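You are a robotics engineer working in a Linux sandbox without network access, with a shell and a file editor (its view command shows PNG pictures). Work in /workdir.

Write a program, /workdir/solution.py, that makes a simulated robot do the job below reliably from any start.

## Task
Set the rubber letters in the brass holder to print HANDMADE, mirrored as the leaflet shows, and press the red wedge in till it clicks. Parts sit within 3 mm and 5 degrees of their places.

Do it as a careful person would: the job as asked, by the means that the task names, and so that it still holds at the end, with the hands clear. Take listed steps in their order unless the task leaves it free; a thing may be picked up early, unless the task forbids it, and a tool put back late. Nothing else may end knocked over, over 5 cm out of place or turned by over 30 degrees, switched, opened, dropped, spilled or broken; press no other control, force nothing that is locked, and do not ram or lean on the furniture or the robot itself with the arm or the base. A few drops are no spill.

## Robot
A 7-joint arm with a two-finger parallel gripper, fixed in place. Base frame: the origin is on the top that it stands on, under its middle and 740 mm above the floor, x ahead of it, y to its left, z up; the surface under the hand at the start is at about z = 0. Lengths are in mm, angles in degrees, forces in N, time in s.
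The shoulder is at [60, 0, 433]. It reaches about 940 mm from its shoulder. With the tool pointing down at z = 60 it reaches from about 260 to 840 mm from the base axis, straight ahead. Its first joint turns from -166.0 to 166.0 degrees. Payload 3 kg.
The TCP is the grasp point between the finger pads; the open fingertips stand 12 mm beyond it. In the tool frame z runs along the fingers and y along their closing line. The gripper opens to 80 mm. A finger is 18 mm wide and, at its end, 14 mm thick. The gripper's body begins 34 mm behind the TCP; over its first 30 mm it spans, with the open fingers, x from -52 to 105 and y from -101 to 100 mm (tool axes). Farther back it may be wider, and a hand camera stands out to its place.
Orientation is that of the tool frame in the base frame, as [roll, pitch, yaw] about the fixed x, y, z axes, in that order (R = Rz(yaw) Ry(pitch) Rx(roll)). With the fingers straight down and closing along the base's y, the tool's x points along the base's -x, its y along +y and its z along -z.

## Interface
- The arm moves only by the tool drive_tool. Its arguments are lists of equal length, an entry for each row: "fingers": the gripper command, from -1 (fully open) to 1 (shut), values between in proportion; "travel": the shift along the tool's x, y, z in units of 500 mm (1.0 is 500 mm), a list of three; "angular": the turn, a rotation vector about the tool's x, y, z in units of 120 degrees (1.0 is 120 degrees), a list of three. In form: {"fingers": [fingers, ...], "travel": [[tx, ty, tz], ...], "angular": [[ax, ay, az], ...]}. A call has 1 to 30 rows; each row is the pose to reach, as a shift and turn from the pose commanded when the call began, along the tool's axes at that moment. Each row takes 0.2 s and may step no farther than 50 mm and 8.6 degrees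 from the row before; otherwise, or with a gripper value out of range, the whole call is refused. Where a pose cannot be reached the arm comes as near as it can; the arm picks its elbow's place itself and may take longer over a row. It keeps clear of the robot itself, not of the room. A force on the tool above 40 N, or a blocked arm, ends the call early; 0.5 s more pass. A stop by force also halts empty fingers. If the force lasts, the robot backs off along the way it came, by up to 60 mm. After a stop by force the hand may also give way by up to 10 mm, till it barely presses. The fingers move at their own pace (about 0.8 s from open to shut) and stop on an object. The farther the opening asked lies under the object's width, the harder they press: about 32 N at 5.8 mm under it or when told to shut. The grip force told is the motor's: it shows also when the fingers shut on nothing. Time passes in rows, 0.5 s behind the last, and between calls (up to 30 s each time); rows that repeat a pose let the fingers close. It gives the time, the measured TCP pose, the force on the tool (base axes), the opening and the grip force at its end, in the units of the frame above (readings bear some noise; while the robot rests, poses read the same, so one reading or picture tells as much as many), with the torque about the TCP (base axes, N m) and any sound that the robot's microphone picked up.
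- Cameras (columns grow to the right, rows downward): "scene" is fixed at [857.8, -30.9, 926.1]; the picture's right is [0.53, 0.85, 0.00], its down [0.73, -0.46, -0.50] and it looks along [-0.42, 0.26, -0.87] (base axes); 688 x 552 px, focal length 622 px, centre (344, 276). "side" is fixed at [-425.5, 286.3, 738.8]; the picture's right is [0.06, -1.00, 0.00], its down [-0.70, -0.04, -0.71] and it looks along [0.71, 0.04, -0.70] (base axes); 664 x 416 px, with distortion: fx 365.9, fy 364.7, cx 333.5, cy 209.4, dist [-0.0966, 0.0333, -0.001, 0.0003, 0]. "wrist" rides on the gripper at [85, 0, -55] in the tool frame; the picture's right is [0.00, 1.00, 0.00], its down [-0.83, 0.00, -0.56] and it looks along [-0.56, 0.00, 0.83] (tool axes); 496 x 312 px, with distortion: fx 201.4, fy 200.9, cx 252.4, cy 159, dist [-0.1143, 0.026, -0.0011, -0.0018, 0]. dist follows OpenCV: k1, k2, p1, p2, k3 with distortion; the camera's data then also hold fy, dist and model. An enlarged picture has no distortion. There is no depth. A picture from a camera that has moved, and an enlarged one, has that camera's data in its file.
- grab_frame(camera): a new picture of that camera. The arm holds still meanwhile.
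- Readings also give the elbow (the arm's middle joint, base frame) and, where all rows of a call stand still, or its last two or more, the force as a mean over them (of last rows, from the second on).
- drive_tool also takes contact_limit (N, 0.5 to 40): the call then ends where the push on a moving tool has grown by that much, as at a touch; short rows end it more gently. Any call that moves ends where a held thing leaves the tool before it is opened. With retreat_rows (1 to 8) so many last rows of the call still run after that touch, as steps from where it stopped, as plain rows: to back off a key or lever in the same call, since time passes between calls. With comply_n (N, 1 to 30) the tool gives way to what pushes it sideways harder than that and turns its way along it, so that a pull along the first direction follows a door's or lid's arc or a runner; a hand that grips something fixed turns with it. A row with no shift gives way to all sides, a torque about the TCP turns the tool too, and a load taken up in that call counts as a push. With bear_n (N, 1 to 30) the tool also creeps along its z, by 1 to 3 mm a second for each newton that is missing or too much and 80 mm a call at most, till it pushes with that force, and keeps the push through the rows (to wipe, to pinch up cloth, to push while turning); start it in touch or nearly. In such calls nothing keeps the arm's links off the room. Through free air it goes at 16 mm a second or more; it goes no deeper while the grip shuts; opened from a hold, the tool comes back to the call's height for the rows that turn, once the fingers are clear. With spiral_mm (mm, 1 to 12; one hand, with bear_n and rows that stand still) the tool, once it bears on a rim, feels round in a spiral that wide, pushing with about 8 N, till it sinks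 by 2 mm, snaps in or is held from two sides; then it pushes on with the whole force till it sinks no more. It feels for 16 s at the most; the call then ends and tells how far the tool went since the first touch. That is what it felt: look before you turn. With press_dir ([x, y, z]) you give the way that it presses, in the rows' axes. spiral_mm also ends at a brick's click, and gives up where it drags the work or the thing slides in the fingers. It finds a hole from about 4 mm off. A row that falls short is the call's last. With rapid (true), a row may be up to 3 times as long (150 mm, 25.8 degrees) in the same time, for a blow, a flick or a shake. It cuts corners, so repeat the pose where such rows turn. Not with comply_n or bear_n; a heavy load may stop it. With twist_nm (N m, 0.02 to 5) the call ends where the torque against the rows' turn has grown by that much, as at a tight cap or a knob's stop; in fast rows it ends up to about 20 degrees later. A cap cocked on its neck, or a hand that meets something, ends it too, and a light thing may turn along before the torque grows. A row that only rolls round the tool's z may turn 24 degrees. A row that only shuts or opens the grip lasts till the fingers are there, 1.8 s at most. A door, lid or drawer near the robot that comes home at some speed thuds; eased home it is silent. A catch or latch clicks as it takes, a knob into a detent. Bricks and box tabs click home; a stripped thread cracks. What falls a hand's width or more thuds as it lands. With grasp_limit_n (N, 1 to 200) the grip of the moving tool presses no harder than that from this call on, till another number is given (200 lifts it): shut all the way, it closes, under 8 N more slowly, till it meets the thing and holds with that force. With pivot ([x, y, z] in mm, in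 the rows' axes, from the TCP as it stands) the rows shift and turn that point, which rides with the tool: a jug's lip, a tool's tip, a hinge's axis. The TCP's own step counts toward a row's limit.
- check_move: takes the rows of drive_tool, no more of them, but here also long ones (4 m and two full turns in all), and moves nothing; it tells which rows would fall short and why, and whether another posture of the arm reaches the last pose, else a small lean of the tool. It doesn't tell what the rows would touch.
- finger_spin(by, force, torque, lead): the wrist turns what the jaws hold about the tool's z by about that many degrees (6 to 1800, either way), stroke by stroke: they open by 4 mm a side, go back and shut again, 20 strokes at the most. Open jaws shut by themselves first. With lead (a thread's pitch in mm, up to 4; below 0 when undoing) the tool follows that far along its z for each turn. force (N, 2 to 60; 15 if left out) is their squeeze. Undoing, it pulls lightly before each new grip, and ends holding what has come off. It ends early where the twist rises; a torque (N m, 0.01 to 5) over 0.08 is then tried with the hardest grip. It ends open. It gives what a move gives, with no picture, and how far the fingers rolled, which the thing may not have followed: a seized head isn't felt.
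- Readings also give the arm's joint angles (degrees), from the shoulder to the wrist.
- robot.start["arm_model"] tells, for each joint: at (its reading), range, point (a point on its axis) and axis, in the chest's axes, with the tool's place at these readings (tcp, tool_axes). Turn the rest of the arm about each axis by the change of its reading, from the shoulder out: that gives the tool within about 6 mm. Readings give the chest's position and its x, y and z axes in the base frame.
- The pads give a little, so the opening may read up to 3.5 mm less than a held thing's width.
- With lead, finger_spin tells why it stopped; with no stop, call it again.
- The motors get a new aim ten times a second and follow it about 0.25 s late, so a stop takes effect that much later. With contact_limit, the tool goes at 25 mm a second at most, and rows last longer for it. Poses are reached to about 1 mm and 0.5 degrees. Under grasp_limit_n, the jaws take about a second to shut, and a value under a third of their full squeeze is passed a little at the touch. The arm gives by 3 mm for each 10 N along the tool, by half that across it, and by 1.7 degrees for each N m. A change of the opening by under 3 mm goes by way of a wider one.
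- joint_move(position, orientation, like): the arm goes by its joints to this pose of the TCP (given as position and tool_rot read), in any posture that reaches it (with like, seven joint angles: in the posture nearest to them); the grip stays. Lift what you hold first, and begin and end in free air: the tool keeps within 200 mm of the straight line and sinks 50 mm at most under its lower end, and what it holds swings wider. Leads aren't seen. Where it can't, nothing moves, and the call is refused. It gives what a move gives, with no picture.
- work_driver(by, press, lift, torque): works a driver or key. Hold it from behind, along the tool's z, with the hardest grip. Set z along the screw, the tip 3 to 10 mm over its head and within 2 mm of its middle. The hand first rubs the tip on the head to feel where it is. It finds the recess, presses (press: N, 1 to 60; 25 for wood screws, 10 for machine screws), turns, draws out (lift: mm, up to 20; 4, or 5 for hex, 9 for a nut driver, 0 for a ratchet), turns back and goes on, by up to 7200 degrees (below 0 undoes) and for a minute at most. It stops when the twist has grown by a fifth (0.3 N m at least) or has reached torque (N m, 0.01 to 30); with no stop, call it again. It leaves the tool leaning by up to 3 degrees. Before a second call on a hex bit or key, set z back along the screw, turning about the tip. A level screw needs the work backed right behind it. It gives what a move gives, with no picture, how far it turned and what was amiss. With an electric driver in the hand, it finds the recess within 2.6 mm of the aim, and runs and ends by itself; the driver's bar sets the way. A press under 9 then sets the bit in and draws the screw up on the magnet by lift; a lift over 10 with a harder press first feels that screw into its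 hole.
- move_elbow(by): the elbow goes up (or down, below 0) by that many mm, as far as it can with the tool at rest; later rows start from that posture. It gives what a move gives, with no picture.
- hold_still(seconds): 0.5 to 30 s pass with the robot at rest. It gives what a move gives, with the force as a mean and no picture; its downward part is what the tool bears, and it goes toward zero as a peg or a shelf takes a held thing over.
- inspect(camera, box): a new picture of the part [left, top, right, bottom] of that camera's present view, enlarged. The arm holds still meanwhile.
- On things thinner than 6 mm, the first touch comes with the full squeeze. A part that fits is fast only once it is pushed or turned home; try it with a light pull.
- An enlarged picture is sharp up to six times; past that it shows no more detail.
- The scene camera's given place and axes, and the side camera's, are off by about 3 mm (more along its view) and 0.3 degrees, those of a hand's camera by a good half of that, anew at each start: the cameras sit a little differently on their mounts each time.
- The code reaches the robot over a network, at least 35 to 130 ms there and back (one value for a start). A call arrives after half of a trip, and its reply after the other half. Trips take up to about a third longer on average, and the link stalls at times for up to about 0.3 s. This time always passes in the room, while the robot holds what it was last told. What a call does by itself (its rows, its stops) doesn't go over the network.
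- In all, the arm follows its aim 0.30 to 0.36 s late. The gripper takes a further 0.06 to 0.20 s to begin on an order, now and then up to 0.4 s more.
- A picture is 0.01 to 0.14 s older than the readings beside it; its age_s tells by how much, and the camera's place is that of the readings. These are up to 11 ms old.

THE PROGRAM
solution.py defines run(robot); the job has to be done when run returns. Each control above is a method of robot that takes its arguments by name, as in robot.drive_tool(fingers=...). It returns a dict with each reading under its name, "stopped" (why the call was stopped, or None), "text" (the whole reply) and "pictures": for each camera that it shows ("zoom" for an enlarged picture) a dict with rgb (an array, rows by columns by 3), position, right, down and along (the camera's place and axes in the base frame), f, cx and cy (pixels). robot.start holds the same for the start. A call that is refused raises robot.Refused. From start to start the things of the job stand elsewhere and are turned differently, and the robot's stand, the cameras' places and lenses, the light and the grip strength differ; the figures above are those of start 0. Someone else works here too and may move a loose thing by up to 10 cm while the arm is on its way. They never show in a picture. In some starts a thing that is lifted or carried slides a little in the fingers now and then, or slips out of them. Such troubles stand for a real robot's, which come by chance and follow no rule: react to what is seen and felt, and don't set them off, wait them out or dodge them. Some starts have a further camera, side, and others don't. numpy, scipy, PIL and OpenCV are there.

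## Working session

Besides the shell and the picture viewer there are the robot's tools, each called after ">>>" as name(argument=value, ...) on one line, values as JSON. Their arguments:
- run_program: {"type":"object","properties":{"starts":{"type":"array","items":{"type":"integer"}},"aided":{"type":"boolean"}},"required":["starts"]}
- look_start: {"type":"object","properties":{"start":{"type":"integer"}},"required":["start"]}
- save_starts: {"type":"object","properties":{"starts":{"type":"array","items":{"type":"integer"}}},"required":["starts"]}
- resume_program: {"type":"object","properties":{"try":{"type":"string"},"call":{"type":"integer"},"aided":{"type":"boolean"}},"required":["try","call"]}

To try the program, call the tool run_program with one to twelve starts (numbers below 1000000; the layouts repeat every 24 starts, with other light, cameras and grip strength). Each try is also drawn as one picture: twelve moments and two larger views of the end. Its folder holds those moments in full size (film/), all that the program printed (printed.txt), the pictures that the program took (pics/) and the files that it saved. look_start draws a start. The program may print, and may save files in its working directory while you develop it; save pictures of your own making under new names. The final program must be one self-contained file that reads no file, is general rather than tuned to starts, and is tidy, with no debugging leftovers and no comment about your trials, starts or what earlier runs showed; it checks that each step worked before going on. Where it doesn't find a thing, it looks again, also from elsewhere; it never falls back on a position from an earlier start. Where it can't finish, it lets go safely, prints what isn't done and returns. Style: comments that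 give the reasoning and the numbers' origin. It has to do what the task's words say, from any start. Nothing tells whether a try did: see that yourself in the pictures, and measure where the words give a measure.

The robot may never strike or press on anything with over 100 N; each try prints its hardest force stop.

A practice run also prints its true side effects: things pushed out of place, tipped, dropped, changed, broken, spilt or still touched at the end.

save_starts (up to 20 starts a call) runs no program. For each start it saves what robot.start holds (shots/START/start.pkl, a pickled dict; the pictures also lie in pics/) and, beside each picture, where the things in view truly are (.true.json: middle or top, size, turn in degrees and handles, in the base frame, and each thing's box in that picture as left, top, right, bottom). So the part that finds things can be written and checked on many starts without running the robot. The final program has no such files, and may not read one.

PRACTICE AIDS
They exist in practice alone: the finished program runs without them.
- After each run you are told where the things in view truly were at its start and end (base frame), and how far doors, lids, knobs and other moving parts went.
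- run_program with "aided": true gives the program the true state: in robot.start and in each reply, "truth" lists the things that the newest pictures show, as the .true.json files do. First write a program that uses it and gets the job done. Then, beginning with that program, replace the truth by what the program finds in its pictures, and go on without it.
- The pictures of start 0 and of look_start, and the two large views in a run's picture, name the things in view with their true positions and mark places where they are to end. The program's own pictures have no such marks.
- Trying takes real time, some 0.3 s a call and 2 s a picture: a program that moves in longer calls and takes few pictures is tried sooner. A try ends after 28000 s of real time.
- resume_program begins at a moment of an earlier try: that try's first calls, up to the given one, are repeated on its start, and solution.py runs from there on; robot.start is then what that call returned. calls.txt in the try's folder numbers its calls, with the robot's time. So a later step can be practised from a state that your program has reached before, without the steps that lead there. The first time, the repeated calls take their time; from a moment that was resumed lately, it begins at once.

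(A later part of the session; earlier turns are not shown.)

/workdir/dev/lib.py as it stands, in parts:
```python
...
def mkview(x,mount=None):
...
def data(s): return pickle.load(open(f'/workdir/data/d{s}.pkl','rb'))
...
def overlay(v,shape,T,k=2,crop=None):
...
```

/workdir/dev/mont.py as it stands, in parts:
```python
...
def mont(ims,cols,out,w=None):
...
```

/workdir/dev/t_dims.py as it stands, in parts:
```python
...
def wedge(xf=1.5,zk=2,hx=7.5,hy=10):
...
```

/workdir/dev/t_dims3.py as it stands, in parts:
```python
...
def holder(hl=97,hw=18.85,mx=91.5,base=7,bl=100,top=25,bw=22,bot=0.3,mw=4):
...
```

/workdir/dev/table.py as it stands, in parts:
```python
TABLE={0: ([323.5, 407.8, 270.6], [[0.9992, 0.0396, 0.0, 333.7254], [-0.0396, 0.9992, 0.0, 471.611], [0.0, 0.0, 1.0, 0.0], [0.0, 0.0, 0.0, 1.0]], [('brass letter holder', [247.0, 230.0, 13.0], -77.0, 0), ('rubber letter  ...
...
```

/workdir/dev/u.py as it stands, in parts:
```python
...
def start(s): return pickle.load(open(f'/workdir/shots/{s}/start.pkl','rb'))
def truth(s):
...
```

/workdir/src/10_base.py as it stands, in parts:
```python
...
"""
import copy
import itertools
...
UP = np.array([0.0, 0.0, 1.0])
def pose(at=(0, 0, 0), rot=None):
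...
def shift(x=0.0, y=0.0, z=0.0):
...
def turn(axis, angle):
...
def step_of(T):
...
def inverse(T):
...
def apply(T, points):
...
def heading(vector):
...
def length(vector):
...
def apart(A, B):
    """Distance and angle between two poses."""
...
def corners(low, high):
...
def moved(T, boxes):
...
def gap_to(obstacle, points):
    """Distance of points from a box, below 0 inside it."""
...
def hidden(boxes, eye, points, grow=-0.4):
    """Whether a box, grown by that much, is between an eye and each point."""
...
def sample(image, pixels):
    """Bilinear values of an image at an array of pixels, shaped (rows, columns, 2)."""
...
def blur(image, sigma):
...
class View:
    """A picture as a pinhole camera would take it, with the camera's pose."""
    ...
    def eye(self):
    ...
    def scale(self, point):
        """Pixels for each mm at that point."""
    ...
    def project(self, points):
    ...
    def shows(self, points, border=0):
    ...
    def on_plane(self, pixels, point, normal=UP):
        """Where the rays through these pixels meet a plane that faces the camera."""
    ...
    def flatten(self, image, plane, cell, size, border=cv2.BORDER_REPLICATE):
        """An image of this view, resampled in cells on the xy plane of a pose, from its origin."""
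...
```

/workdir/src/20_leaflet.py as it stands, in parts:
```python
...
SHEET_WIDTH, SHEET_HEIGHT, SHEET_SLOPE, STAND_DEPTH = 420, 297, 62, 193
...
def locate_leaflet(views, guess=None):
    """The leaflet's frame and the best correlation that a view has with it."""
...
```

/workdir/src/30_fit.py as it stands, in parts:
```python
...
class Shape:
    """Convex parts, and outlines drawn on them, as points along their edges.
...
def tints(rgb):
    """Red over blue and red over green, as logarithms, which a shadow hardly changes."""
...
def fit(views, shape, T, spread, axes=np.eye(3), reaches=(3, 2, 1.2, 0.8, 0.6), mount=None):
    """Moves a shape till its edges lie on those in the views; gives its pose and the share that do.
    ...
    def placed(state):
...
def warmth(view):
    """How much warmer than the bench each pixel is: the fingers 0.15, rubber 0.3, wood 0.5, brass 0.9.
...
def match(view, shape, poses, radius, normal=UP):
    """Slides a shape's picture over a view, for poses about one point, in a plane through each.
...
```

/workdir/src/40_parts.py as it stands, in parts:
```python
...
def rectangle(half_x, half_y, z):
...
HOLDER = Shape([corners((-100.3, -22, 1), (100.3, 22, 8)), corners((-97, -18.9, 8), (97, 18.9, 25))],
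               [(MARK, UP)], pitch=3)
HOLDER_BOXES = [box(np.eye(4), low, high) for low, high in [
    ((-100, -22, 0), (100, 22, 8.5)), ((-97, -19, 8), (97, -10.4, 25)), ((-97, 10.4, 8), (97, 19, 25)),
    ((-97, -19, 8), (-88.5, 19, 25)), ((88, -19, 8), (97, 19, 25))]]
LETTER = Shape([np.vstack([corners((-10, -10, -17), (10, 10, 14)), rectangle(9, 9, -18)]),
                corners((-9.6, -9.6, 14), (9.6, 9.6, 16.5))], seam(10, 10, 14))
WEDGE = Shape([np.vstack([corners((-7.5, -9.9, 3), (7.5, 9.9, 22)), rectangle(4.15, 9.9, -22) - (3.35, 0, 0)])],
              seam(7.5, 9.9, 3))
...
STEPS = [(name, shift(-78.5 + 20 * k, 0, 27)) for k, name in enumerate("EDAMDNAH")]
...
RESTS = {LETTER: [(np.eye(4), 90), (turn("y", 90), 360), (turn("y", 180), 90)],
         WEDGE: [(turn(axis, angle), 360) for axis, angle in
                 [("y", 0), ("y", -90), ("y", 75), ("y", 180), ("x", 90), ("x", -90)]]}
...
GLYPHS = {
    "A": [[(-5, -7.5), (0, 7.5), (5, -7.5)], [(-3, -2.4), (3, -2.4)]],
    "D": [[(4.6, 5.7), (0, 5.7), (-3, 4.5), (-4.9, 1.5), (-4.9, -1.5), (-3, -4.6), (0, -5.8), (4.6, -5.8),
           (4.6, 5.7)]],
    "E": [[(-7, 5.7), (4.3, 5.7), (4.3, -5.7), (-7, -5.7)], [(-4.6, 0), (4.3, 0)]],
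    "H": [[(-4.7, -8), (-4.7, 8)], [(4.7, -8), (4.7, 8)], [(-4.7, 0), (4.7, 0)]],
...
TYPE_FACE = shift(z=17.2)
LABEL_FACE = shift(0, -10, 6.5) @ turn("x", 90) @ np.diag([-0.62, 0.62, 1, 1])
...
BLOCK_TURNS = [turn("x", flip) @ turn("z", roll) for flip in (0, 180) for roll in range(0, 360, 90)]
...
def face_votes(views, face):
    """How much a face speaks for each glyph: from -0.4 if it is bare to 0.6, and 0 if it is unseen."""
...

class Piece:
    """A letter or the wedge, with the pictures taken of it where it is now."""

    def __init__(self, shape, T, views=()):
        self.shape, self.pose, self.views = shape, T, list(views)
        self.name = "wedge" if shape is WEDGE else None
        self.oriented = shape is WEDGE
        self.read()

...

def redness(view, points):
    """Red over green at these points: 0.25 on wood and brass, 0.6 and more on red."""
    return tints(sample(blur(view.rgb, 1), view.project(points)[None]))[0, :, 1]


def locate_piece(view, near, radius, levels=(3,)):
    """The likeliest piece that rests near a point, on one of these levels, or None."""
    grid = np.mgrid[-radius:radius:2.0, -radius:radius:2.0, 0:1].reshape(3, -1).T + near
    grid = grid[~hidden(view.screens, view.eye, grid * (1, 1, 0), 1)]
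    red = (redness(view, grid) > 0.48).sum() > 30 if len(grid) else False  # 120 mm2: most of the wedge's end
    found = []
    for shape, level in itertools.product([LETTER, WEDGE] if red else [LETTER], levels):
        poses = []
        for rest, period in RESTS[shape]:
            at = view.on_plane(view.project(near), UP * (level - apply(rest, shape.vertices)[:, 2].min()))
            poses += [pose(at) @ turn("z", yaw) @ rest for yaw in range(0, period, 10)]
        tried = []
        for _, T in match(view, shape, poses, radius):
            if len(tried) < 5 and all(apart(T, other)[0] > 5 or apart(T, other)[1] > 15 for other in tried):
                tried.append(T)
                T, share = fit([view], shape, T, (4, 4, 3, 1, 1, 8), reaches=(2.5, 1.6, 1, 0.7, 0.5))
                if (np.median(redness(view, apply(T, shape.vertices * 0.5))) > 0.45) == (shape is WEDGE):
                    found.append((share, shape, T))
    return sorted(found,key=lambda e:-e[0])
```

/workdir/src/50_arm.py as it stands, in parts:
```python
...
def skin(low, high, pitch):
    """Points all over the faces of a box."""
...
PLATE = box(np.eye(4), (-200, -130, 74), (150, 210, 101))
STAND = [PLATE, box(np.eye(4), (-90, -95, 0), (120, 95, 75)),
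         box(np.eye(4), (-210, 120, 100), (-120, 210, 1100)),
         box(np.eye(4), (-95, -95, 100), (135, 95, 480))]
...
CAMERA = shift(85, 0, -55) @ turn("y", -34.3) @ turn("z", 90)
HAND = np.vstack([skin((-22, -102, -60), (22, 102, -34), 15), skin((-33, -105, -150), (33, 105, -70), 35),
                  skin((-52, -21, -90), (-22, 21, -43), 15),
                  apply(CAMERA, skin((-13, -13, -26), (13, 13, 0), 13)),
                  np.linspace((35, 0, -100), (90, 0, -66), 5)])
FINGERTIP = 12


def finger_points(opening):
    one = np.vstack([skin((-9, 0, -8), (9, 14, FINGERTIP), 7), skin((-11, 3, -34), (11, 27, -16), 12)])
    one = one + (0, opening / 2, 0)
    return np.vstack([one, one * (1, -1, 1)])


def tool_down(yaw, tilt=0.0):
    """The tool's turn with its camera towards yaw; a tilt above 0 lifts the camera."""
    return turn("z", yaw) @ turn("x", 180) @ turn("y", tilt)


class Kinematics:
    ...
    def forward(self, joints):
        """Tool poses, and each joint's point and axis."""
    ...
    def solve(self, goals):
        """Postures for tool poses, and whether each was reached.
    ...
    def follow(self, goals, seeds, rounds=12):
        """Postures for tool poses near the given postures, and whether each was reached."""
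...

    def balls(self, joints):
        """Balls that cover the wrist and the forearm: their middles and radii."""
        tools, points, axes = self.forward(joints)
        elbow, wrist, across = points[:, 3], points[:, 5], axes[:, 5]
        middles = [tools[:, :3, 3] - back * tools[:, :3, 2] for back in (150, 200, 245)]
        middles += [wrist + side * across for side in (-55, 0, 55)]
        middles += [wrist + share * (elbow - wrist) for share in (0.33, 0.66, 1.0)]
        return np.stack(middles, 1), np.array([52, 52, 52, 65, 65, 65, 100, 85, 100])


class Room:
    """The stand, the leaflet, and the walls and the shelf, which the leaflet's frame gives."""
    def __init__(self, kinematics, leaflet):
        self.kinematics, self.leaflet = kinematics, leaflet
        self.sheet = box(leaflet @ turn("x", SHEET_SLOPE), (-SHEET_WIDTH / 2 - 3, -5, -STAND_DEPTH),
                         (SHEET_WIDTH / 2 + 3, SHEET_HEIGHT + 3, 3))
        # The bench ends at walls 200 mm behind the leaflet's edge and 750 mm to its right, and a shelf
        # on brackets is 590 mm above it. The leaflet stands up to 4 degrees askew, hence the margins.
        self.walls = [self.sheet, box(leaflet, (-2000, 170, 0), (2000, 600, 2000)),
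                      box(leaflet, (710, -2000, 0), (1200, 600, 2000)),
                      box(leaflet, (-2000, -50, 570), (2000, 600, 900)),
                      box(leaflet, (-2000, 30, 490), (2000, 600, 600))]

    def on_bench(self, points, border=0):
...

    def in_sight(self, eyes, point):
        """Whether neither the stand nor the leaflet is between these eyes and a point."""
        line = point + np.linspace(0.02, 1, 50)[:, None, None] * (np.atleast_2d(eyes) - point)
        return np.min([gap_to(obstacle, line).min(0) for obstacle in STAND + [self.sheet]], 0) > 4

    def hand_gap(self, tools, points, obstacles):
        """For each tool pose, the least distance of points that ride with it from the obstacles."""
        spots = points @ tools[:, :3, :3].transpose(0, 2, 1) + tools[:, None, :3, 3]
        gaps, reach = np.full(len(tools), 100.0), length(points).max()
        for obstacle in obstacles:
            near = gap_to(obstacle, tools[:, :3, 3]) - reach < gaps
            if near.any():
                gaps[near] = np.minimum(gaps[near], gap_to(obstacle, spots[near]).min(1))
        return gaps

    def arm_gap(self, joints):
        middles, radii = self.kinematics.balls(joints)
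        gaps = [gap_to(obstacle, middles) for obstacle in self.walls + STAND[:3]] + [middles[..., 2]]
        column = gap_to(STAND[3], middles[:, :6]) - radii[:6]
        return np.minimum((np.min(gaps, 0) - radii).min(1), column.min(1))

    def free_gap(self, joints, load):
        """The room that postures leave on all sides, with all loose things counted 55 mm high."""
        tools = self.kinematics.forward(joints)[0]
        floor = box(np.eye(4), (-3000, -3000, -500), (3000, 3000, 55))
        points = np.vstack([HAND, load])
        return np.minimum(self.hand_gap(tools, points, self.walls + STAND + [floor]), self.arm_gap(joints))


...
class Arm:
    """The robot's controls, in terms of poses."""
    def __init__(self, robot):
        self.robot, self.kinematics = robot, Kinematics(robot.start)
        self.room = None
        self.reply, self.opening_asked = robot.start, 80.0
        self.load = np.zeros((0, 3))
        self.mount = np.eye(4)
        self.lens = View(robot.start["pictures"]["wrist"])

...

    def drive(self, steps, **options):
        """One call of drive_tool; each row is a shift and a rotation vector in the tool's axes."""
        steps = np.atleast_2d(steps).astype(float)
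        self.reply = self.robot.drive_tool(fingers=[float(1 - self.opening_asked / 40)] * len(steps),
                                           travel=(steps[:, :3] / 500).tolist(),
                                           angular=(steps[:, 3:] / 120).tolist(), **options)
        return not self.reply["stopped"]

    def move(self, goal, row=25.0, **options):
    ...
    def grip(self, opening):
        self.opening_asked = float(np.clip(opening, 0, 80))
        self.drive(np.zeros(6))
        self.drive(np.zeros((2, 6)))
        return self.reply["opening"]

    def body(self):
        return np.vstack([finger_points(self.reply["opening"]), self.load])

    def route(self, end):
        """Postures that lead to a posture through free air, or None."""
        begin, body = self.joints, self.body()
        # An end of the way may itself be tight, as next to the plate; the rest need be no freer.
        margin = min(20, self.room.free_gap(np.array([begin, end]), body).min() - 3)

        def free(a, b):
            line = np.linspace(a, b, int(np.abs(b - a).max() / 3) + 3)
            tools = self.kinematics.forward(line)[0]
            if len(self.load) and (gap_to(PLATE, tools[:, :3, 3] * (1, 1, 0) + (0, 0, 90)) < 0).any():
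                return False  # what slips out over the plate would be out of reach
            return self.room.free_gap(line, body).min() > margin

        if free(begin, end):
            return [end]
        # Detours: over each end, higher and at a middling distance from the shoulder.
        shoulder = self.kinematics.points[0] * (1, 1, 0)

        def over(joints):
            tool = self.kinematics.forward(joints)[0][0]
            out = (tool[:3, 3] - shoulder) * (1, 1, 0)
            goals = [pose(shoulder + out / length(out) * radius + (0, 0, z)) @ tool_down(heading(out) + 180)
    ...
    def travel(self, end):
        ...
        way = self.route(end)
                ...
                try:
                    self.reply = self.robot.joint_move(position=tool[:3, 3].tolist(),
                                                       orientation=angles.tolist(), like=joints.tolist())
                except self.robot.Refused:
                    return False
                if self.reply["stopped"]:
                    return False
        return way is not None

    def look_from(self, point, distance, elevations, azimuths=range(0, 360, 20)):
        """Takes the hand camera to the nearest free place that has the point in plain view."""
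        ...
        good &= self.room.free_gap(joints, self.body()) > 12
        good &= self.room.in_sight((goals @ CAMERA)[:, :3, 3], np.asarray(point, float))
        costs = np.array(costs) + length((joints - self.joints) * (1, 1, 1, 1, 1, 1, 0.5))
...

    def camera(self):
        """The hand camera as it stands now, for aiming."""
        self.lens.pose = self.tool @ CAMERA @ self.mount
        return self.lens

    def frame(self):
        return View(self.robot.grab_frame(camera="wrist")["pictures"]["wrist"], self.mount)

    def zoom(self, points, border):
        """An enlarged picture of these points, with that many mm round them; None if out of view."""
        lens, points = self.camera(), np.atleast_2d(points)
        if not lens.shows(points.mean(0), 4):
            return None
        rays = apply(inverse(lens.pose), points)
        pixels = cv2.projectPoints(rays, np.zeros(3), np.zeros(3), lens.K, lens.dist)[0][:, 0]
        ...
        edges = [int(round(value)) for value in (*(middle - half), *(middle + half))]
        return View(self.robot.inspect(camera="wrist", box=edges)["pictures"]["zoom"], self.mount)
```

View /workdir/pics/z.png

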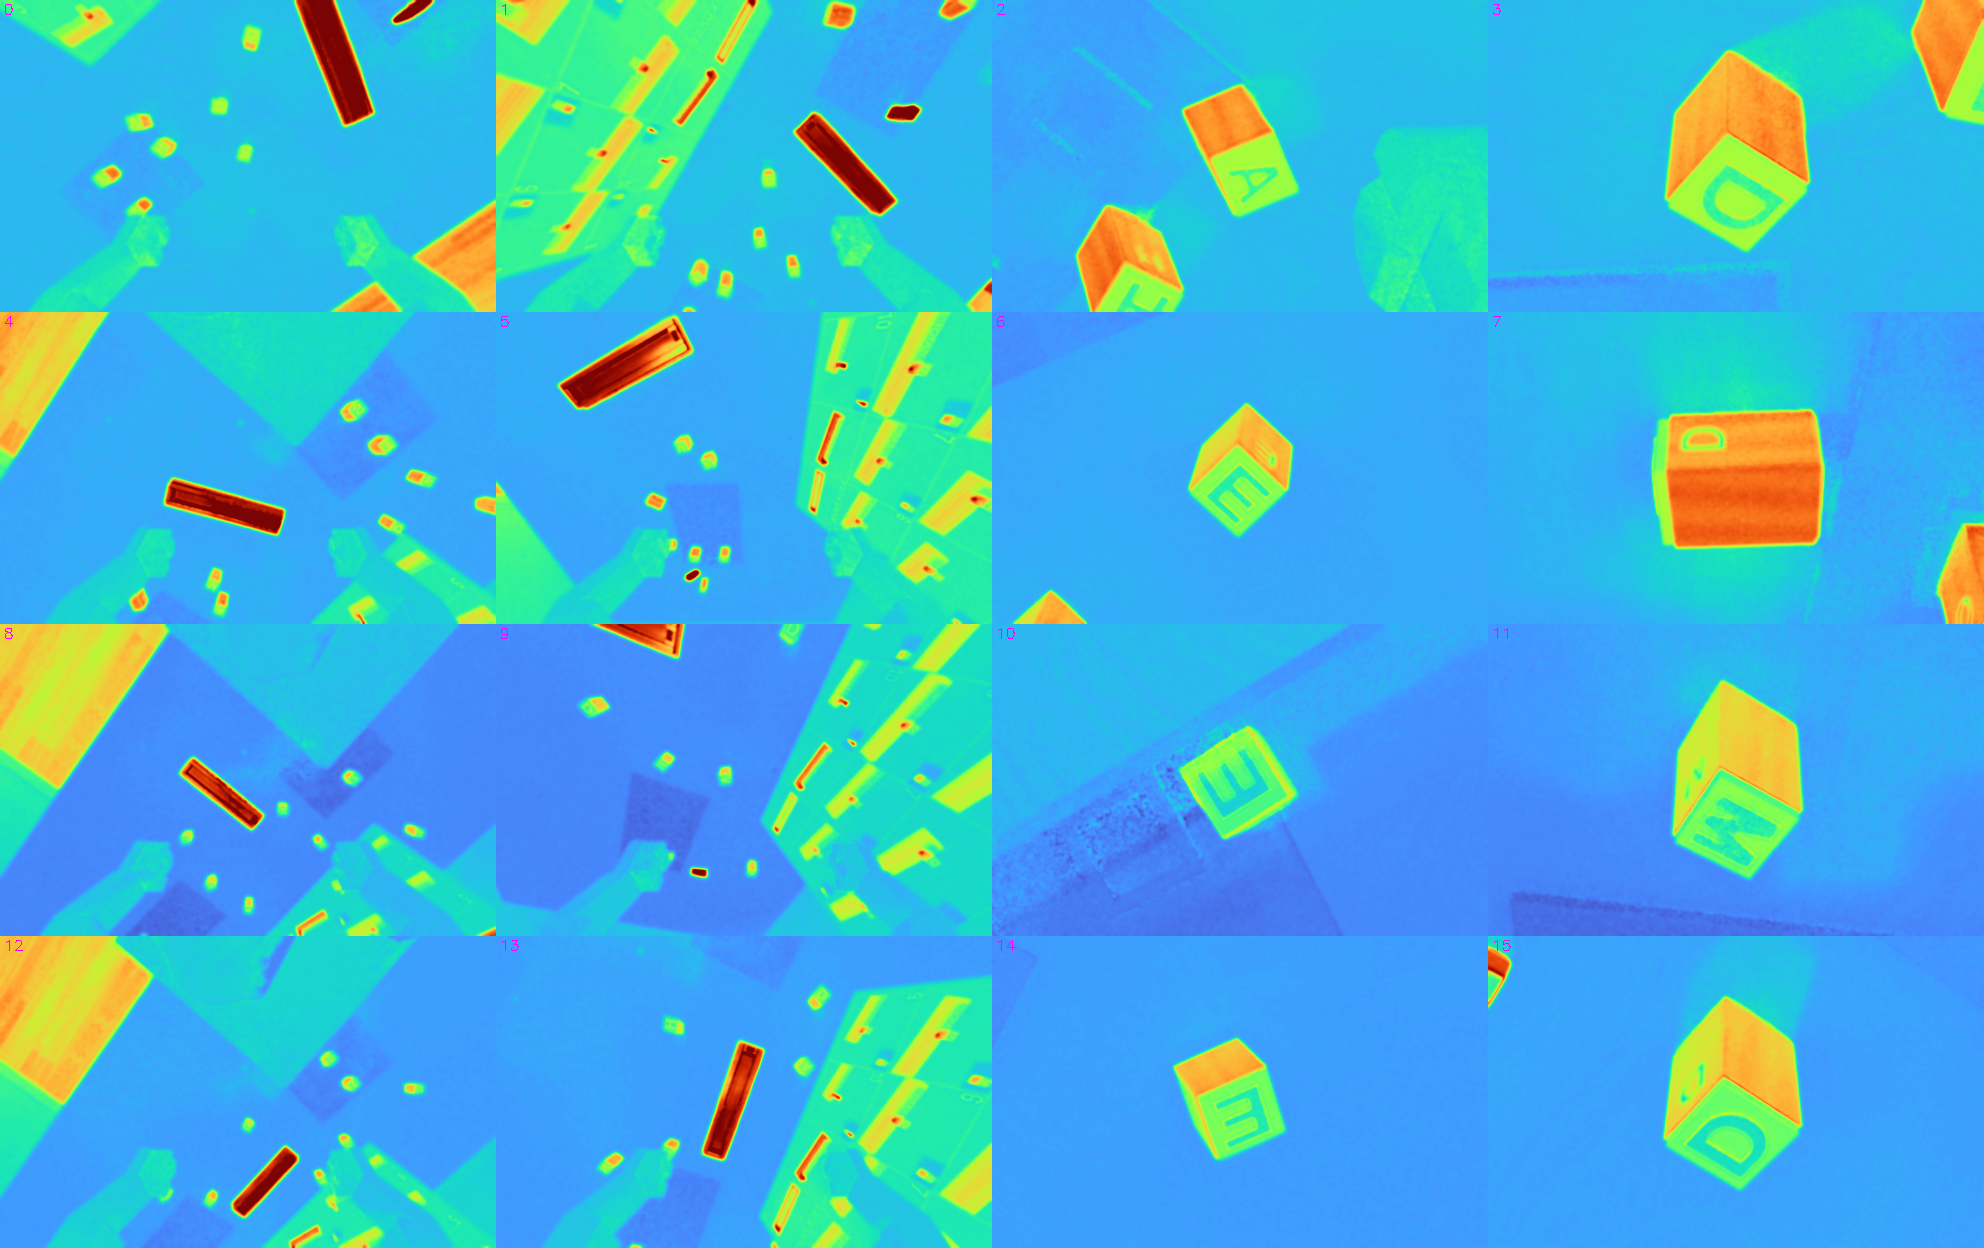

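```bash
cd /workdir/dev; cat > t_sheet.py <<'E'
from lib import *
M=pickle.load(open('mounts.pkl','rb'))
SHEET=Shape([apply(turn('x',SHEET_SLOPE),corners((-210,0,-3),(210,297,0)))],pitch=6)
ims=[]
for s in (18,11,3,12):
    D=data(s); L=D['L']; th=[t for t in truth(s) if 'leaflet' in t['name']]
    Lt=pose(np.array(th[0]['centre'])*(1,1,0))@turn('z',th[0]['yaw'])@shift(y=-96.5) if th else L
    V=[mkview(x,M[s]) for x in D['shots'] if x['tag']=='survey']
    T,q=fit(V,SHEET,L,(15,15,1,.01,.01,3),reaches=(25,15,8,5,3,2))
    L2,c=locate_leaflet(V,L)
    print(s,step_of(inverse(Lt)@L),step_of(inverse(Lt)@T),q,step_of(inverse(Lt)@L2),c)
    ims+=[overlay(v,SHEET,T,1) for v in V[1:5]]
mont(ims,4,'../pics/z.png')
E
python3 t_sheet.py
```

```text
18 [10.62 19.53  0.    0.    0.    0.89] [ 4.94 25.22  0.88  0.    0.    1.61] 0.050927237549327466 [0.98 3.98 0.   0.   0.   0.72] 0.5753395320289828
11 [0. 0. 0. 0. 0. 0.] [ 4.49 -3.38  3.24 -0.   -0.    0.28] 0.09378550637130545 [5.38 0.09 0.   0.   0.   0.27] 0.5732823555087744
3 [3.26 6.6  0.   0.   0.   0.36] [-0.06 -0.85  1.4   0.   -0.    0.23] 0.07274340940777686 [0.35 2.12 0.   0.   0.   0.51] 0.5208148132765192
12 [-1.56  0.79  0.    0.    0.   -0.12] [ 0.05 -0.27  3.43  0.   -0.    0.11] 0.07290684371476323 [0.13 3.54 0.   0.   0.   0.18] 0.5882993902967817
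```

View /workdir/pics/z.png

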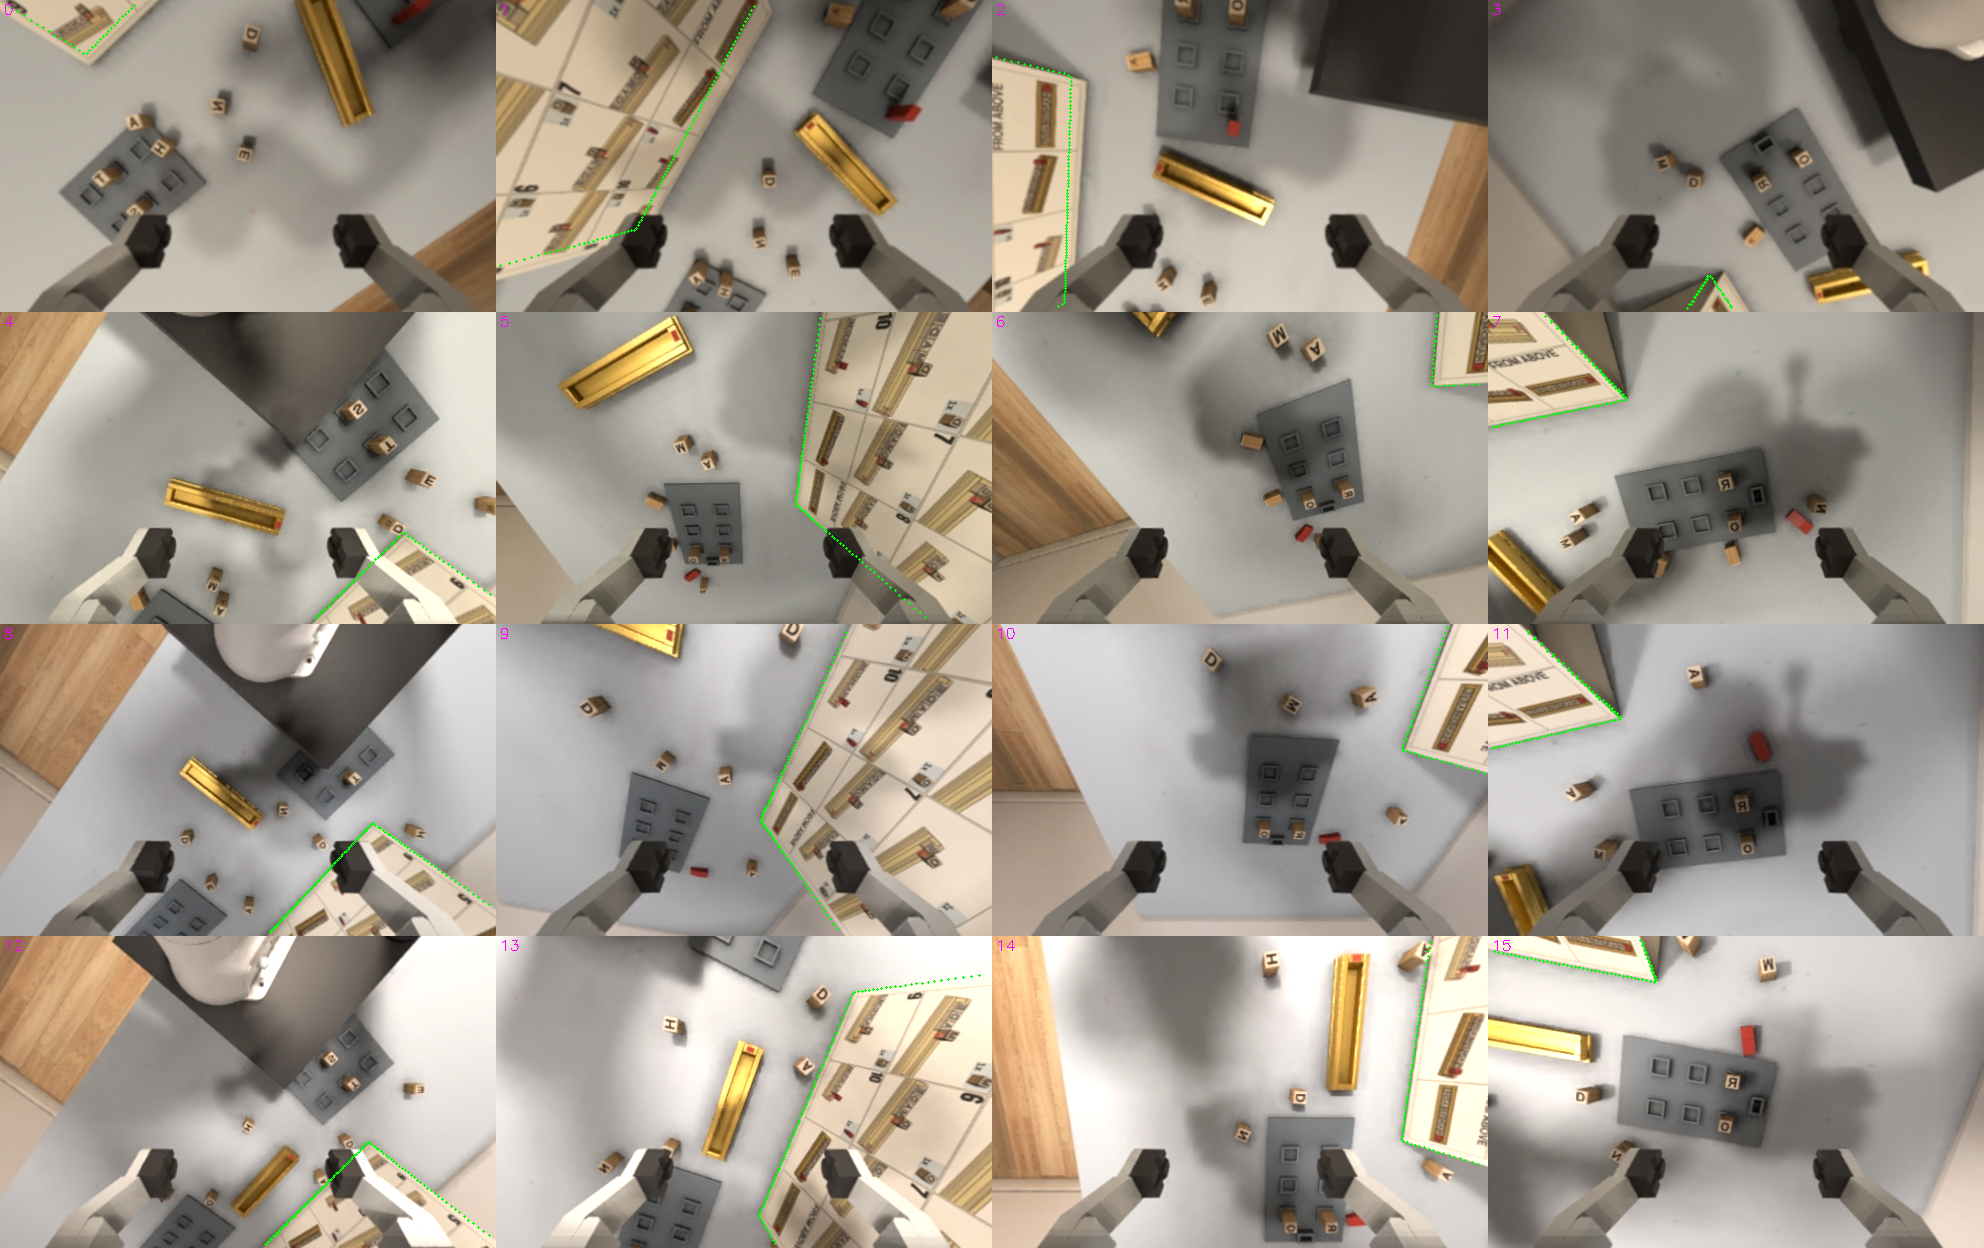

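```bash
cd /workdir; python3 - <<'E'
p='src/50_arm.py'; t=open(p).read()
t=t.replace("skin((-33, -105, -150), (33, 105, -70), 35)","skin((-33, -105, -150), (33, 105, -70), 22)")
t=t.replace('''FINGERTIP = 12


def finger_points(opening):
    one = np.vstack([skin((-9, 0, -8), (9, 14, FINGERTIP), 7), skin((-11, 3, -34), (11, 27, -16), 12)])
    one = one + (0, opening / 2, 0)
    return np.vstack([one, one * (1, -1, 1)])
''','''# A finger, from the middle of its pad: the tip, and the link that slants out to the hand.
FINGERTIP = 12
FINGER = [((-9, 0, -8), (9, 14, FINGERTIP)), ((-11, 3, -40), (11, 27, -14))]


def finger_points(opening):
    one = np.vstack([skin(*FINGER[0], 5), skin(*FINGER[1], 12)]) + (0, opening / 2, 0)
    return np.vstack([one, one * (1, -1, 1)])


def hand_boxes(opening):
    """What of the hand is in the camera's view."""
    sides = [turn("z", angle) @ shift(y=opening / 2) for angle in (0, 180)]
    parts = FINGER + [((-10, 2, -16), (10, 18, -6))]
    return [box(side, *part) for side in sides for part in parts] + [box(np.eye(4), (-23, -102, -60), (23, 102, -34))]
''')
t=t.replace('''    def balls(self, joints):''','''    def strain(self, joints):
        """A cost for postures with the elbow or the wrist turned aside, or a joint near its end."""
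        to_end = np.minimum(joints - self.low, self.high - joints)
        return np.abs(joints) @ (0, 0, 0.3, 0, 0.08, 0, 0) + np.maximum(10 - to_end, 0).sum(-1)

    def balls(self, joints):''')
t=t.replace("(SHEET_WIDTH / 2 + 3, SHEET_HEIGHT + 3, 3))","(SHEET_WIDTH / 2 + 3, SHEET_HEIGHT + 3, 6))")
a=t.index("    def in_sight("); b=t.index("    def hand_gap(")
t=t[:a]+t[b:]
t=t.replace('''        self.walls = [self.sheet,''','''        self.screens = STAND + [self.sheet]
        self.walls = [self.sheet,''')
a=t.index("    def hand_gap("); b=t.index("    def arm_gap(")
t=t[:a]+t[b:]
t=t.replace('''def tool_down(''','''def riding(tools, points):
    """Points of the tool frame, for each of several tool poses."""
    return points @ tools[:, :3, :3].transpose(0, 2, 1) + tools[:, None, :3, 3]


def least_gap(spots, obstacles, cap=60.0):
    """For each set of points, their least distance from the obstacles, up to a cap."""
    low, high = spots.min(1), spots.max(1)
    gaps = np.full(len(spots), cap)
    for middle, half in obstacles:
        extent = np.abs(middle[:3, :3]) @ half
        near = length(np.maximum(np.maximum(low - middle[:3, 3], middle[:3, 3] - high) - extent, 0)) < gaps
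        near |= gaps <= 0
        if near.any():
            gaps[near] = np.minimum(gaps[near], gap_to((middle, half), spots[near]).min(1))
    return gaps


def tool_down(''')
t=t.replace('''        points = np.vstack([HAND, load])
        return np.minimum(self.hand_gap(tools, points, self.walls + STAND + [floor]), self.arm_gap(joints))''','''        spots = riding(tools, np.vstack([HAND, body]))
        return np.minimum(least_gap(spots, self.walls + STAND + [floor]), self.arm_gap(joints))''')
t=t.replace("def free_gap(self, joints, load):","def free_gap(self, joints, body):")
t=t.replace('''        self.load = np.zeros((0, 3))
''','''        self.load = None  # the box of what is held, in the tool frame
''')
t=t.replace('''        self.reply = self.robot.drive_tool(fingers=[float(1 - self.opening_asked / 40)] * len(steps),
                                           travel=(steps[:, :3] / 500).tolist(),
                                           angular=(steps[:, 3:] / 120).tolist(), **options)
        return not self.reply["stopped"]
''','''        return self.call(self.robot.drive_tool, fingers=[float(1 - self.opening_asked / 40)] * len(steps),
                         travel=(steps[:, :3] / 500).tolist(), angular=(steps[:, 3:] / 120).tolist(), **options)
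''')
t=t.replace('''    def drive(self, steps, **options):''','''    def call(self, control, **arguments):
        """Works a control and keeps its readings; false if it was refused or stopped."""
        try:
            self.reply = control(**arguments)
        except self.robot.Refused:
            return False
        self.sounds += [line for line in self.reply["text"].splitlines() if line.startswith("heard")]
        return not self.reply["stopped"]

    def drive(self, steps, **options):''')
t=t.replace('''        self.mount = np.eye(4)
''','''        self.mount, self.sounds = np.eye(4), []
''')
t=t.replace('''        self.drive(np.zeros(6))
        self.drive(np.zeros((2, 6)))
        return self.reply["opening"]

    def body(self):
        return np.vstack([finger_points(self.reply["opening"]), self.load])
''','''        self.drive(np.zeros(6))
        self.drive(np.zeros((2, 6)))
        return self.reply["opening"]

    def body(self):
        """Points on the fingers and on what they hold."""
        fingers = finger_points(self.reply["opening"])
        if self.load is None:
            return fingers
        return np.vstack([fingers, apply(self.load[0], skin(-self.load[1], self.load[1], 10))])
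''')
a=t.index("        # An end of the way may itself be tight"); b=t.index("        if free(begin, end):")
t=t[:a]+'''        ends = self.kinematics.forward([begin, end])[0][:, :3, 3]
        end_gaps = self.room.free_gap(np.array([begin, end]), body)

        def free(a, b):
            line = np.linspace(a, b, int(np.abs(b - a).max() / 3) + 3)
            spots = self.kinematics.forward(line)[0][:, :3, 3]
            # What slips out over the plate or beyond the bench would be out of reach.
            beyond = (gap_to(PLATE, spots * (1, 1, 0) + 90 * UP) < 0) | ~self.room.on_bench(spots)
            if self.load is not None and beyond[1:].any():
                return False
            # An end of the way may itself be tight, as next to the plate; from there it has to open up.
            wanted = (end_gaps - 3 + 0.06 * length(spots[:, None] - ends)).min(1).clip(None, 20)
            return (self.room.free_gap(line, body) > wanted).all()

'''+t[b:]
t=t.replace('''                try:
                    self.reply = self.robot.joint_move(position=tool[:3, 3].tolist(),
                                                       orientation=angles.tolist(), like=joints.tolist())
                except self.robot.Refused:
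                    return False
                if self.reply["stopped"]:
                    return False
''','''                if not self.call(self.robot.joint_move, position=tool[:3, 3].tolist(),
                                 orientation=angles.tolist(), like=joints.tolist()):
                    return False
''')
a=t.index("        good &= self.room.in_sight("); b=t.index("    def camera(self)")
t=t[:a]+'''        good &= ~hidden(self.room.screens, (goals @ CAMERA)[:, :3, 3], np.asarray(point, float), 2)
        costs = np.array(costs) + length((joints - self.joints) * (1, 1, 1, 1, 1, 1, 0.5))
        order = np.argsort(costs)
        return any(self.travel(joints[i]) for i in order[good[order]][:4])

'''+t[b:]
t=t.replace('''        self.lens.pose = self.tool @ CAMERA @ self.mount
        return self.lens

    def frame(self):
        return View(self.robot.grab_frame(camera="wrist")["pictures"]["wrist"], self.mount)
''','''        self.lens.pose = self.tool @ CAMERA @ self.mount
        return self.lens

    def view(self, picture):
        view = View(picture, self.mount)
        riders = hand_boxes(self.reply["opening"]) + ([] if self.load is None else [self.load])
        view.screens = moved(self.tool, riders) + (self.room.screens if self.room else [])
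        return view

    def frame(self):
        return self.view(self.robot.grab_frame(camera="wrist")["pictures"]["wrist"])
''')
t=t.replace('''        return View(self.robot.inspect(camera="wrist", box=edges)["pictures"]["zoom"], self.mount)''','''        return self.view(self.robot.inspect(camera="wrist", box=edges)["pictures"]["zoom"])''')
open(p,'w').write(t)

p='src/40_parts.py'; t=open(p).read()
a=t.index("class Piece:")
t=t[:a]+'''def redness(view, points):
    """Red over green at these points: 0.25 on wood and brass, 0.6 and more on red."""
    return tints(sample(blur(view.rgb, 1), view.project(points)[None]))[0, :, 1]


def in_view(view, shape, T):
    """The share of a shape that a view shows."""
    spots = apply(T, shape.vertices * 0.7)
    return (view.shows(spots) & ~hidden(view.screens, view.eye, spots)).mean()


# Of a piece's edges, 0.8 to 0.95 fit where it truly is, and mostly under 0.65 in a wrong pose.
GOOD_FIT = 0.7


def candidates(view, near, radius, levels=(3,)):
    """Shapes and poses of a piece that may rest near a point, on one of these levels; the best first."""
    grid = np.mgrid[-radius:radius:2.0, -radius:radius:2.0, 0:1].reshape(3, -1).T + near
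    red = (redness(view, grid) > 0.48).sum() > 20  # 80 mm2, a quarter of the wedge's end
    found = []
    for shape, level in itertools.product([LETTER, WEDGE] if red else [LETTER], levels):
        poses, tried = [], []
        for rest, period in RESTS[shape]:
            at = view.on_plane(view.project(near), UP * (level - apply(rest, shape.vertices)[:, 2].min()))
            poses += [pose(at) @ turn("z", yaw) @ rest for yaw in range(0, period, 10)]
        for _, T in match(view, shape, poses, radius):
            if len(tried) < 5 and all(apart(T, other)[0] > 5 or apart(T, other)[1] > 15 for other in tried):
                tried.append(T)
                T, share = fit_piece([view], shape, T)
                if (np.median(redness(view, apply(T, shape.vertices * 0.5))) > 0.45) == (shape is WEDGE):
                    found.append((share * min(1, in_view(view, shape, T) / 0.6), shape, T))
    return sorted(found, key=lambda entry: -entry[0])


def fit_piece(views, shape, T):
    """Fits a piece flat on a face, or leaning if that is clearly better. A board lifts it by 6 mm."""
    flat = fit(views, shape, T, (4, 4, 3, 0.7, 0.7, 8), reaches=(2.5, 1.6, 1, 0.7, 0.5))
    if flat[1] > 0.8:
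        return flat
    leaning = fit(views, shape, flat[0], (4, 4, 4, 15, 15, 10), reaches=(4, 3, 2.5, 1.6, 1, 0.7, 0.5))
    return leaning if leaning[1] > flat[1] + 0.1 else flat


class Piece:
    """A letter or the wedge, with the pictures taken of it where it is now."""

    def __init__(self, shape, T, view):
        self.shape, self.pose, self.views = shape, T, [view]
        self.name, self.oriented, self.studied = None, False, False
        self.read()

    @property
    def centre(self):
        return self.pose[:3, 3]

    @property
    def box(self):
        return self.pose, self.shape.half

    @property
    def level(self):
        """The height of what it rests on."""
        return max(apply(self.pose, self.shape.vertices)[:, 2].min(), 0.0)

    def read(self):
        """Tells the letter and turns its pose to suit. Only the label tells which way up H and N are,
        and only a look at its profile makes sure of the wedge."""
        if self.shape is WEDGE:
            sights = [(view.eye - self.centre) / length(view.eye - self.centre) for view in self.views]
            self.name, self.oriented = "wedge", np.abs(np.array(sights) @ self.pose[:3, 1]).max() > 0.4
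            return
        votes = np.array([face_votes(self.views, self.pose @ block @ TYPE_FACE)
                          + 0.5 * face_votes(self.views, self.pose @ block @ LABEL_FACE) for block in BLOCK_TURNS])
        votes[0] += 0.015  # a tie leaves the pose as it is
        block, glyph = np.unravel_index(votes.argmax(), votes.shape)
        best = votes[block, glyph]
        self.pose = self.pose @ BLOCK_TURNS[block]
        named = best > 0.2 and best - np.delete(votes, glyph, 1).max() > 0.06
        self.name = list(GLYPHS)[glyph] if named else None
        self.oriented = named and best - np.delete(votes[:, glyph], block).max() > 0.08

    def add(self, view):
        """Refits the piece with one more view; false if that doesn't show it."""
        found = [entry for entry in candidates(view, self.centre, 12, (self.level,)) if entry[1] is self.shape]
        own = fit_piece([view], self.shape, self.pose)
        # Its pose so far wins a tie with the same block in other axes.
        options = [(own[1], own[0], 0.03)] + [(share, T, 0) for share, _, T in found[:2]]
        for views in (self.views[-2:] + [view], [view]):  # the older views are void if it was shifted
            fits = [(*fit_piece(views, self.shape, T), bonus) for share, T, bonus in options if share > GOOD_FIT - 0.1]
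            if fits:
                T, share, _ = max(fits, key=lambda entry: entry[1] + entry[2])
                if share > max(option[0] for option in options) - 0.2 and share > GOOD_FIT - 0.1:
                    self.pose, self.views = T, (self.views + [view] if len(views) > 1 else views)
                    self.read()
                    return True
        return False


def match_holder(view, near, radius, yaws):
    """The holder's rough pose near a point, with either end as its x, and its score."""
    score, T = 0.0, pose(near * (1, 1, 0))
    for reach in (radius, 25):  # once more from where it was found, as the perspective there differs
        found = match(view, HOLDER, [pose(T[:3, 3]) @ turn("z", yaw) for yaw in yaws], reach)
        score, T = found[0] if found else (0.0, T)
    return T, score


def fit_holder(views, T, mount=None):
    return fit(views, HOLDER, T, (4, 4, 0.01, 0.01, 0.01, 3), reaches=(7, 5, 3, 2, 1.4, 1, 0.8, 0.6), mount=mount)


def mark_seen(view, T):
    """Whether the red mark is where a pose of the holder has it."""
    spots = apply(T, np.mgrid[87:97:2.0, -5:6:2.0, 25:26].reshape(3, -1).T)
    spots = spots[view.shows(spots) & ~hidden(view.screens, view.eye, spots)]
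    return len(spots) > 10 and (redness(view, spots) > 0.45).mean() > 0.25
'''
open(p,'w').write(t)
E
cat > src/60_bench.py <<'E'

# ---------------------------------------------------------------------------------------------
# What is where on the bench
# ---------------------------------------------------------------------------------------------

class Bench:
    """All that the hand camera and the fingers have told of the bench, and the looks that tell it."""

    CELL = 4.0

    def __init__(self, arm):
        self.arm, self.room = arm, arm.room
        self.holder, self.placed, self.loose = None, [], []
        self.doubts = []  # points where something warm was seen but not made out
        self.bumps = []  # boxes where a finger met something unseen, such as a board's edge
        self.chart = self.room.leaflet @ shift(-700, -560)
        self.bare = np.zeros((180, 350), bool)
        self.cells = apply(self.chart, np.mgrid[0:1, 0:180, 0:350][::-1, 0].transpose(1, 2, 0) * self.CELL)

    def boxes(self, but=None):
        things = [piece.box for piece in self.placed + self.loose if piece is not but]
        return things + ([] if self.holder is None else moved(self.holder, HOLDER_BOXES))

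    def obstacles(self, but=None):
        doubts = [box(pose(at * (1, 1, 0)), (-14, -14, 0), (14, 14, 45)) for at in self.doubts]
        return self.boxes(but) + self.bumps + doubts

    def is_bare(self, points):
        column, row, _ = np.moveaxis((apply(inverse(self.chart), points) / self.CELL).round().astype(int), -1, 0)
        return self.bare[row.clip(0, self.bare.shape[0] - 1), column.clip(0, self.bare.shape[1] - 1)]

    def chart_bare(self, view):
        """Adds the bare bench in a view: smooth ground with a patch 90 mm wide, which no board has."""
        flat = view.flatten(blur(np.log(view.rgb.mean(-1) + 12), 0.8), self.chart, self.CELL, self.bare.shape[::-1])
        # A board's edge changes the brightness by 45 per cent within two cells; soft shadows by far less.
        smooth = np.hypot(*np.gradient(flat)) < 0.06
        smooth &= view.shows(self.cells, 3) & (length(self.cells - view.eye) < 600)
        smooth[smooth] = ~hidden(view.screens, view.eye, self.cells[smooth], 2)
        room = cv2.distanceTransform(np.pad(smooth, 1).astype(np.uint8), cv2.DIST_L2, 5)[1:-1, 1:-1] * self.CELL
        patches = cv2.connectedComponents((room > 9).astype(np.uint8))[1]
        self.bare |= np.isin(patches, patches[room > 45])

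    def blobs(self, view, warm):
        """The middles and areas of warm things on the bench that nothing known accounts for."""
        rows, columns = np.nonzero(warm)
        ground = view.on_plane(np.c_[columns, rows], np.zeros(3))
        new = self.room.on_bench(ground) & (length(ground - view.eye) < 620)
        new[new] = ~hidden(view.screens + self.boxes(), view.eye, ground[new], 4)
        left = np.zeros(warm.shape, np.uint8)
        left[rows[new], columns[new]] = 1
        _, _, sizes, middles = cv2.connectedComponentsWithStats(cv2.morphologyEx(left, cv2.MORPH_OPEN, np.ones((3, 3))))
        spots = view.on_plane(middles[1:], 15 * UP)
        areas = [size / view.scale(spot) ** 2 for size, spot in zip(sizes[1:, cv2.CC_STAT_AREA], spots)]
        # The smallest face that a piece can show, the wedge's head, has 300 mm2.
        return sorted([entry for entry in zip(areas, spots) if entry[0] > 170], key=lambda entry: -entry[0])

    def look(self, pieces=True):
        """Takes a picture from where the hand is and brings the list of things up to date."""
        view = self.arm.frame()
        self.chart_bare(view)
        warm = warmth(view) > 0.2

        def cold(spots, but=None):
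            """The share of these points that is in plain view and isn't warm."""
            plain = view.shows(spots, 3) & (length(spots - view.eye) < 560)
            plain &= ~hidden(view.screens + [p.box for p in self.placed + self.loose if p is not but],
                             view.eye, spots, 2)
            return (plain & (sample(warm.astype(np.float32), view.project(spots)[None])[0] < 0.5)).mean()

        self.loose = [p for p in self.loose if cold(apply(p.pose, p.shape.vertices * 0.5), p) < 0.6]
        self.doubts = [at for at in self.doubts if cold(at + corners((-5, -5, -5), (5, 5, 5))) < 0.6]
        if self.holder is not None and cold(apply(self.holder, skin((-90, -13, 20), (90, 13, 20), 13))) > 0.1:
            self.track_holder(view)
        examined = []
        while True:
            fresh = [(area, at) for area, at in self.blobs(view, warm)
                     if all(length(at - other) > 15 for other in examined)]
            if not fresh:
                return view
            area, at = fresh[0]
            examined.append(at)
            # A piece shows 1300 mm2 at the most, the holder 8800.
            if not (area > 2000 and self.spot_holder(view, at)) and pieces:
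                self.examine(at, 8 + 0.35 * np.sqrt(area))

    def close_up(self, points, border, but=None):
        view = self.arm.zoom(points, border)
        if view is not None:
            view.screens += self.boxes(but)
        return view

    def examine(self, at, radius, levels=(3,)):
        """Makes out the thing at a point in an enlarged picture."""
        view = self.close_up(at, radius + 22)
        found = [] if view is None else candidates(view, at, radius, levels)
        self.doubts = [other for other in self.doubts if length(other - at) > 25]
        if not found or found[0][0] < GOOD_FIT:
            self.doubts.append(at)
            return
        _, shape, T = found[0]
        if all(length(T[:3, 3] - piece.centre) > 12 for piece in self.placed):
            self.loose = [piece for piece in self.loose if length(T[:3, 3] - piece.centre) > 15]
            self.loose.append(Piece(shape, T, view))

    def see(self, piece):
        """Refits a piece from where the hand is; it is struck off if it doesn't show there."""
        view = self.close_up(piece.centre, 32, piece)
        if view is None or in_view(view, piece.shape, piece.pose) < 0.4:
            return False
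        if not piece.add(view):
            self.loose.remove(piece)
            self.doubts.append(piece.centre)
        return piece in self.loose

    def study(self, piece):
        """Looks at a piece from the sides that tell what it is and how it is turned."""
        piece.studied = True
        lying = piece.shape is LETTER and abs(piece.pose[2, 2]) < 0.7
        facing = heading(piece.pose[:3, 2] if lying else -piece.pose[:3, 1])
        for sides in ((0, 180) if piece.name else (0,), (180,), (90, 270)):
            azimuths = [facing + side + off for side in sides for off in (-30, 0, 30)]
            if piece.oriented or piece not in self.loose:
                return
            if self.arm.look_from(piece.centre, 190, (45, 58), azimuths):
                self.see(piece)

    def set_holder(self, T):
        for piece in self.placed:
            piece.pose = T @ inverse(self.holder) @ piece.pose
        self.holder = T

    def holder_view(self, T, points=HOLDER.vertices):
        view = self.arm.zoom(apply(T, points), 10)
        if view is not None:
            view.screens += [piece.box for piece in self.loose]
            view.screens += [(T @ inverse(self.holder) @ piece.pose, piece.shape.half) for piece in self.placed]
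        return view

    def spot_holder(self, view, near):
        """Takes the large warm thing near a point for the holder, if it fits and shows its mark."""
        T, score = match_holder(view, near, 90, range(0, 180, 4))
        for end in (T, T @ turn("z", 180)) if score > 0.35 else ():
            zoom = self.holder_view(end)
            if zoom is not None and in_view(zoom, HOLDER, end) > 0.7:
                end, share = fit_holder([zoom], end)
                if share > 0.45 and mark_seen(zoom, end):
                    self.set_holder(end)
                    return True
        return False

    def track_holder(self, view):
        """Refits the holder, which is loose, about its last pose; false if it doesn't show there."""
        yaws = heading(self.holder[:3, 0]) + np.arange(-40, 41, 4)
        rough, _ = match_holder(view, self.holder[:3, 3], 120, yaws)
        T = self.holder if apart(self.holder, rough)[0] < 6 and apart(self.holder, rough)[1] < 4 else rough
        spots = skin((-100, -22, 0), (100, 22, 25), 22)
        spots = spots[view.shows(apply(T, spots))]
        zoom = self.holder_view(T, spots) if len(spots) else None
        T, share = fit_holder([zoom], T) if zoom else (T, 0)
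        if share > 0.5:
            self.set_holder(T)
        return share > 0.5

    def calibrate(self):
        """Solves for the hand camera's place and the holder's, from far and near looks round it."""
        views, ends = [], [rectangle(20, 22, 15) + (x, 0, 0) for x in (-80, 80)]
        facing = heading(self.holder[:3, 0])
        for azimuth, distance, aim in ((0, 150, 70), (90, 260, 0), (180, 150, -70), (270, 260, 0)):
            if self.arm.look_from(apply(self.holder, (aim, 0, 15)), distance, (55, 70),
                                  [facing + azimuth + off for off in (-25, 0, 25)]):
                parts = [ends[aim > 0] * (1, 1.6, 1)] if aim else [HOLDER.vertices] + ends
                views += [self.holder_view(self.holder, part) for part in parts]
        views = [view for view in views if view is not None]
        T, share, mount = fit_holder(views, self.holder, self.arm.mount)
        T, share, mount = fit_holder(views, T, mount)
        if share > 0.55:
            self.holder, self.arm.mount = T, mount
        return share > 0.55

    def search(self, near, done, pieces=True):
        """Looks over the bench within reach, from a point outwards, till done() holds.

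        The second round looks from lower down, to see under the plate's edge and behind things.
        """
        spots = self.cells[4::8, 4::8].reshape(-1, 3) + 15 * UP
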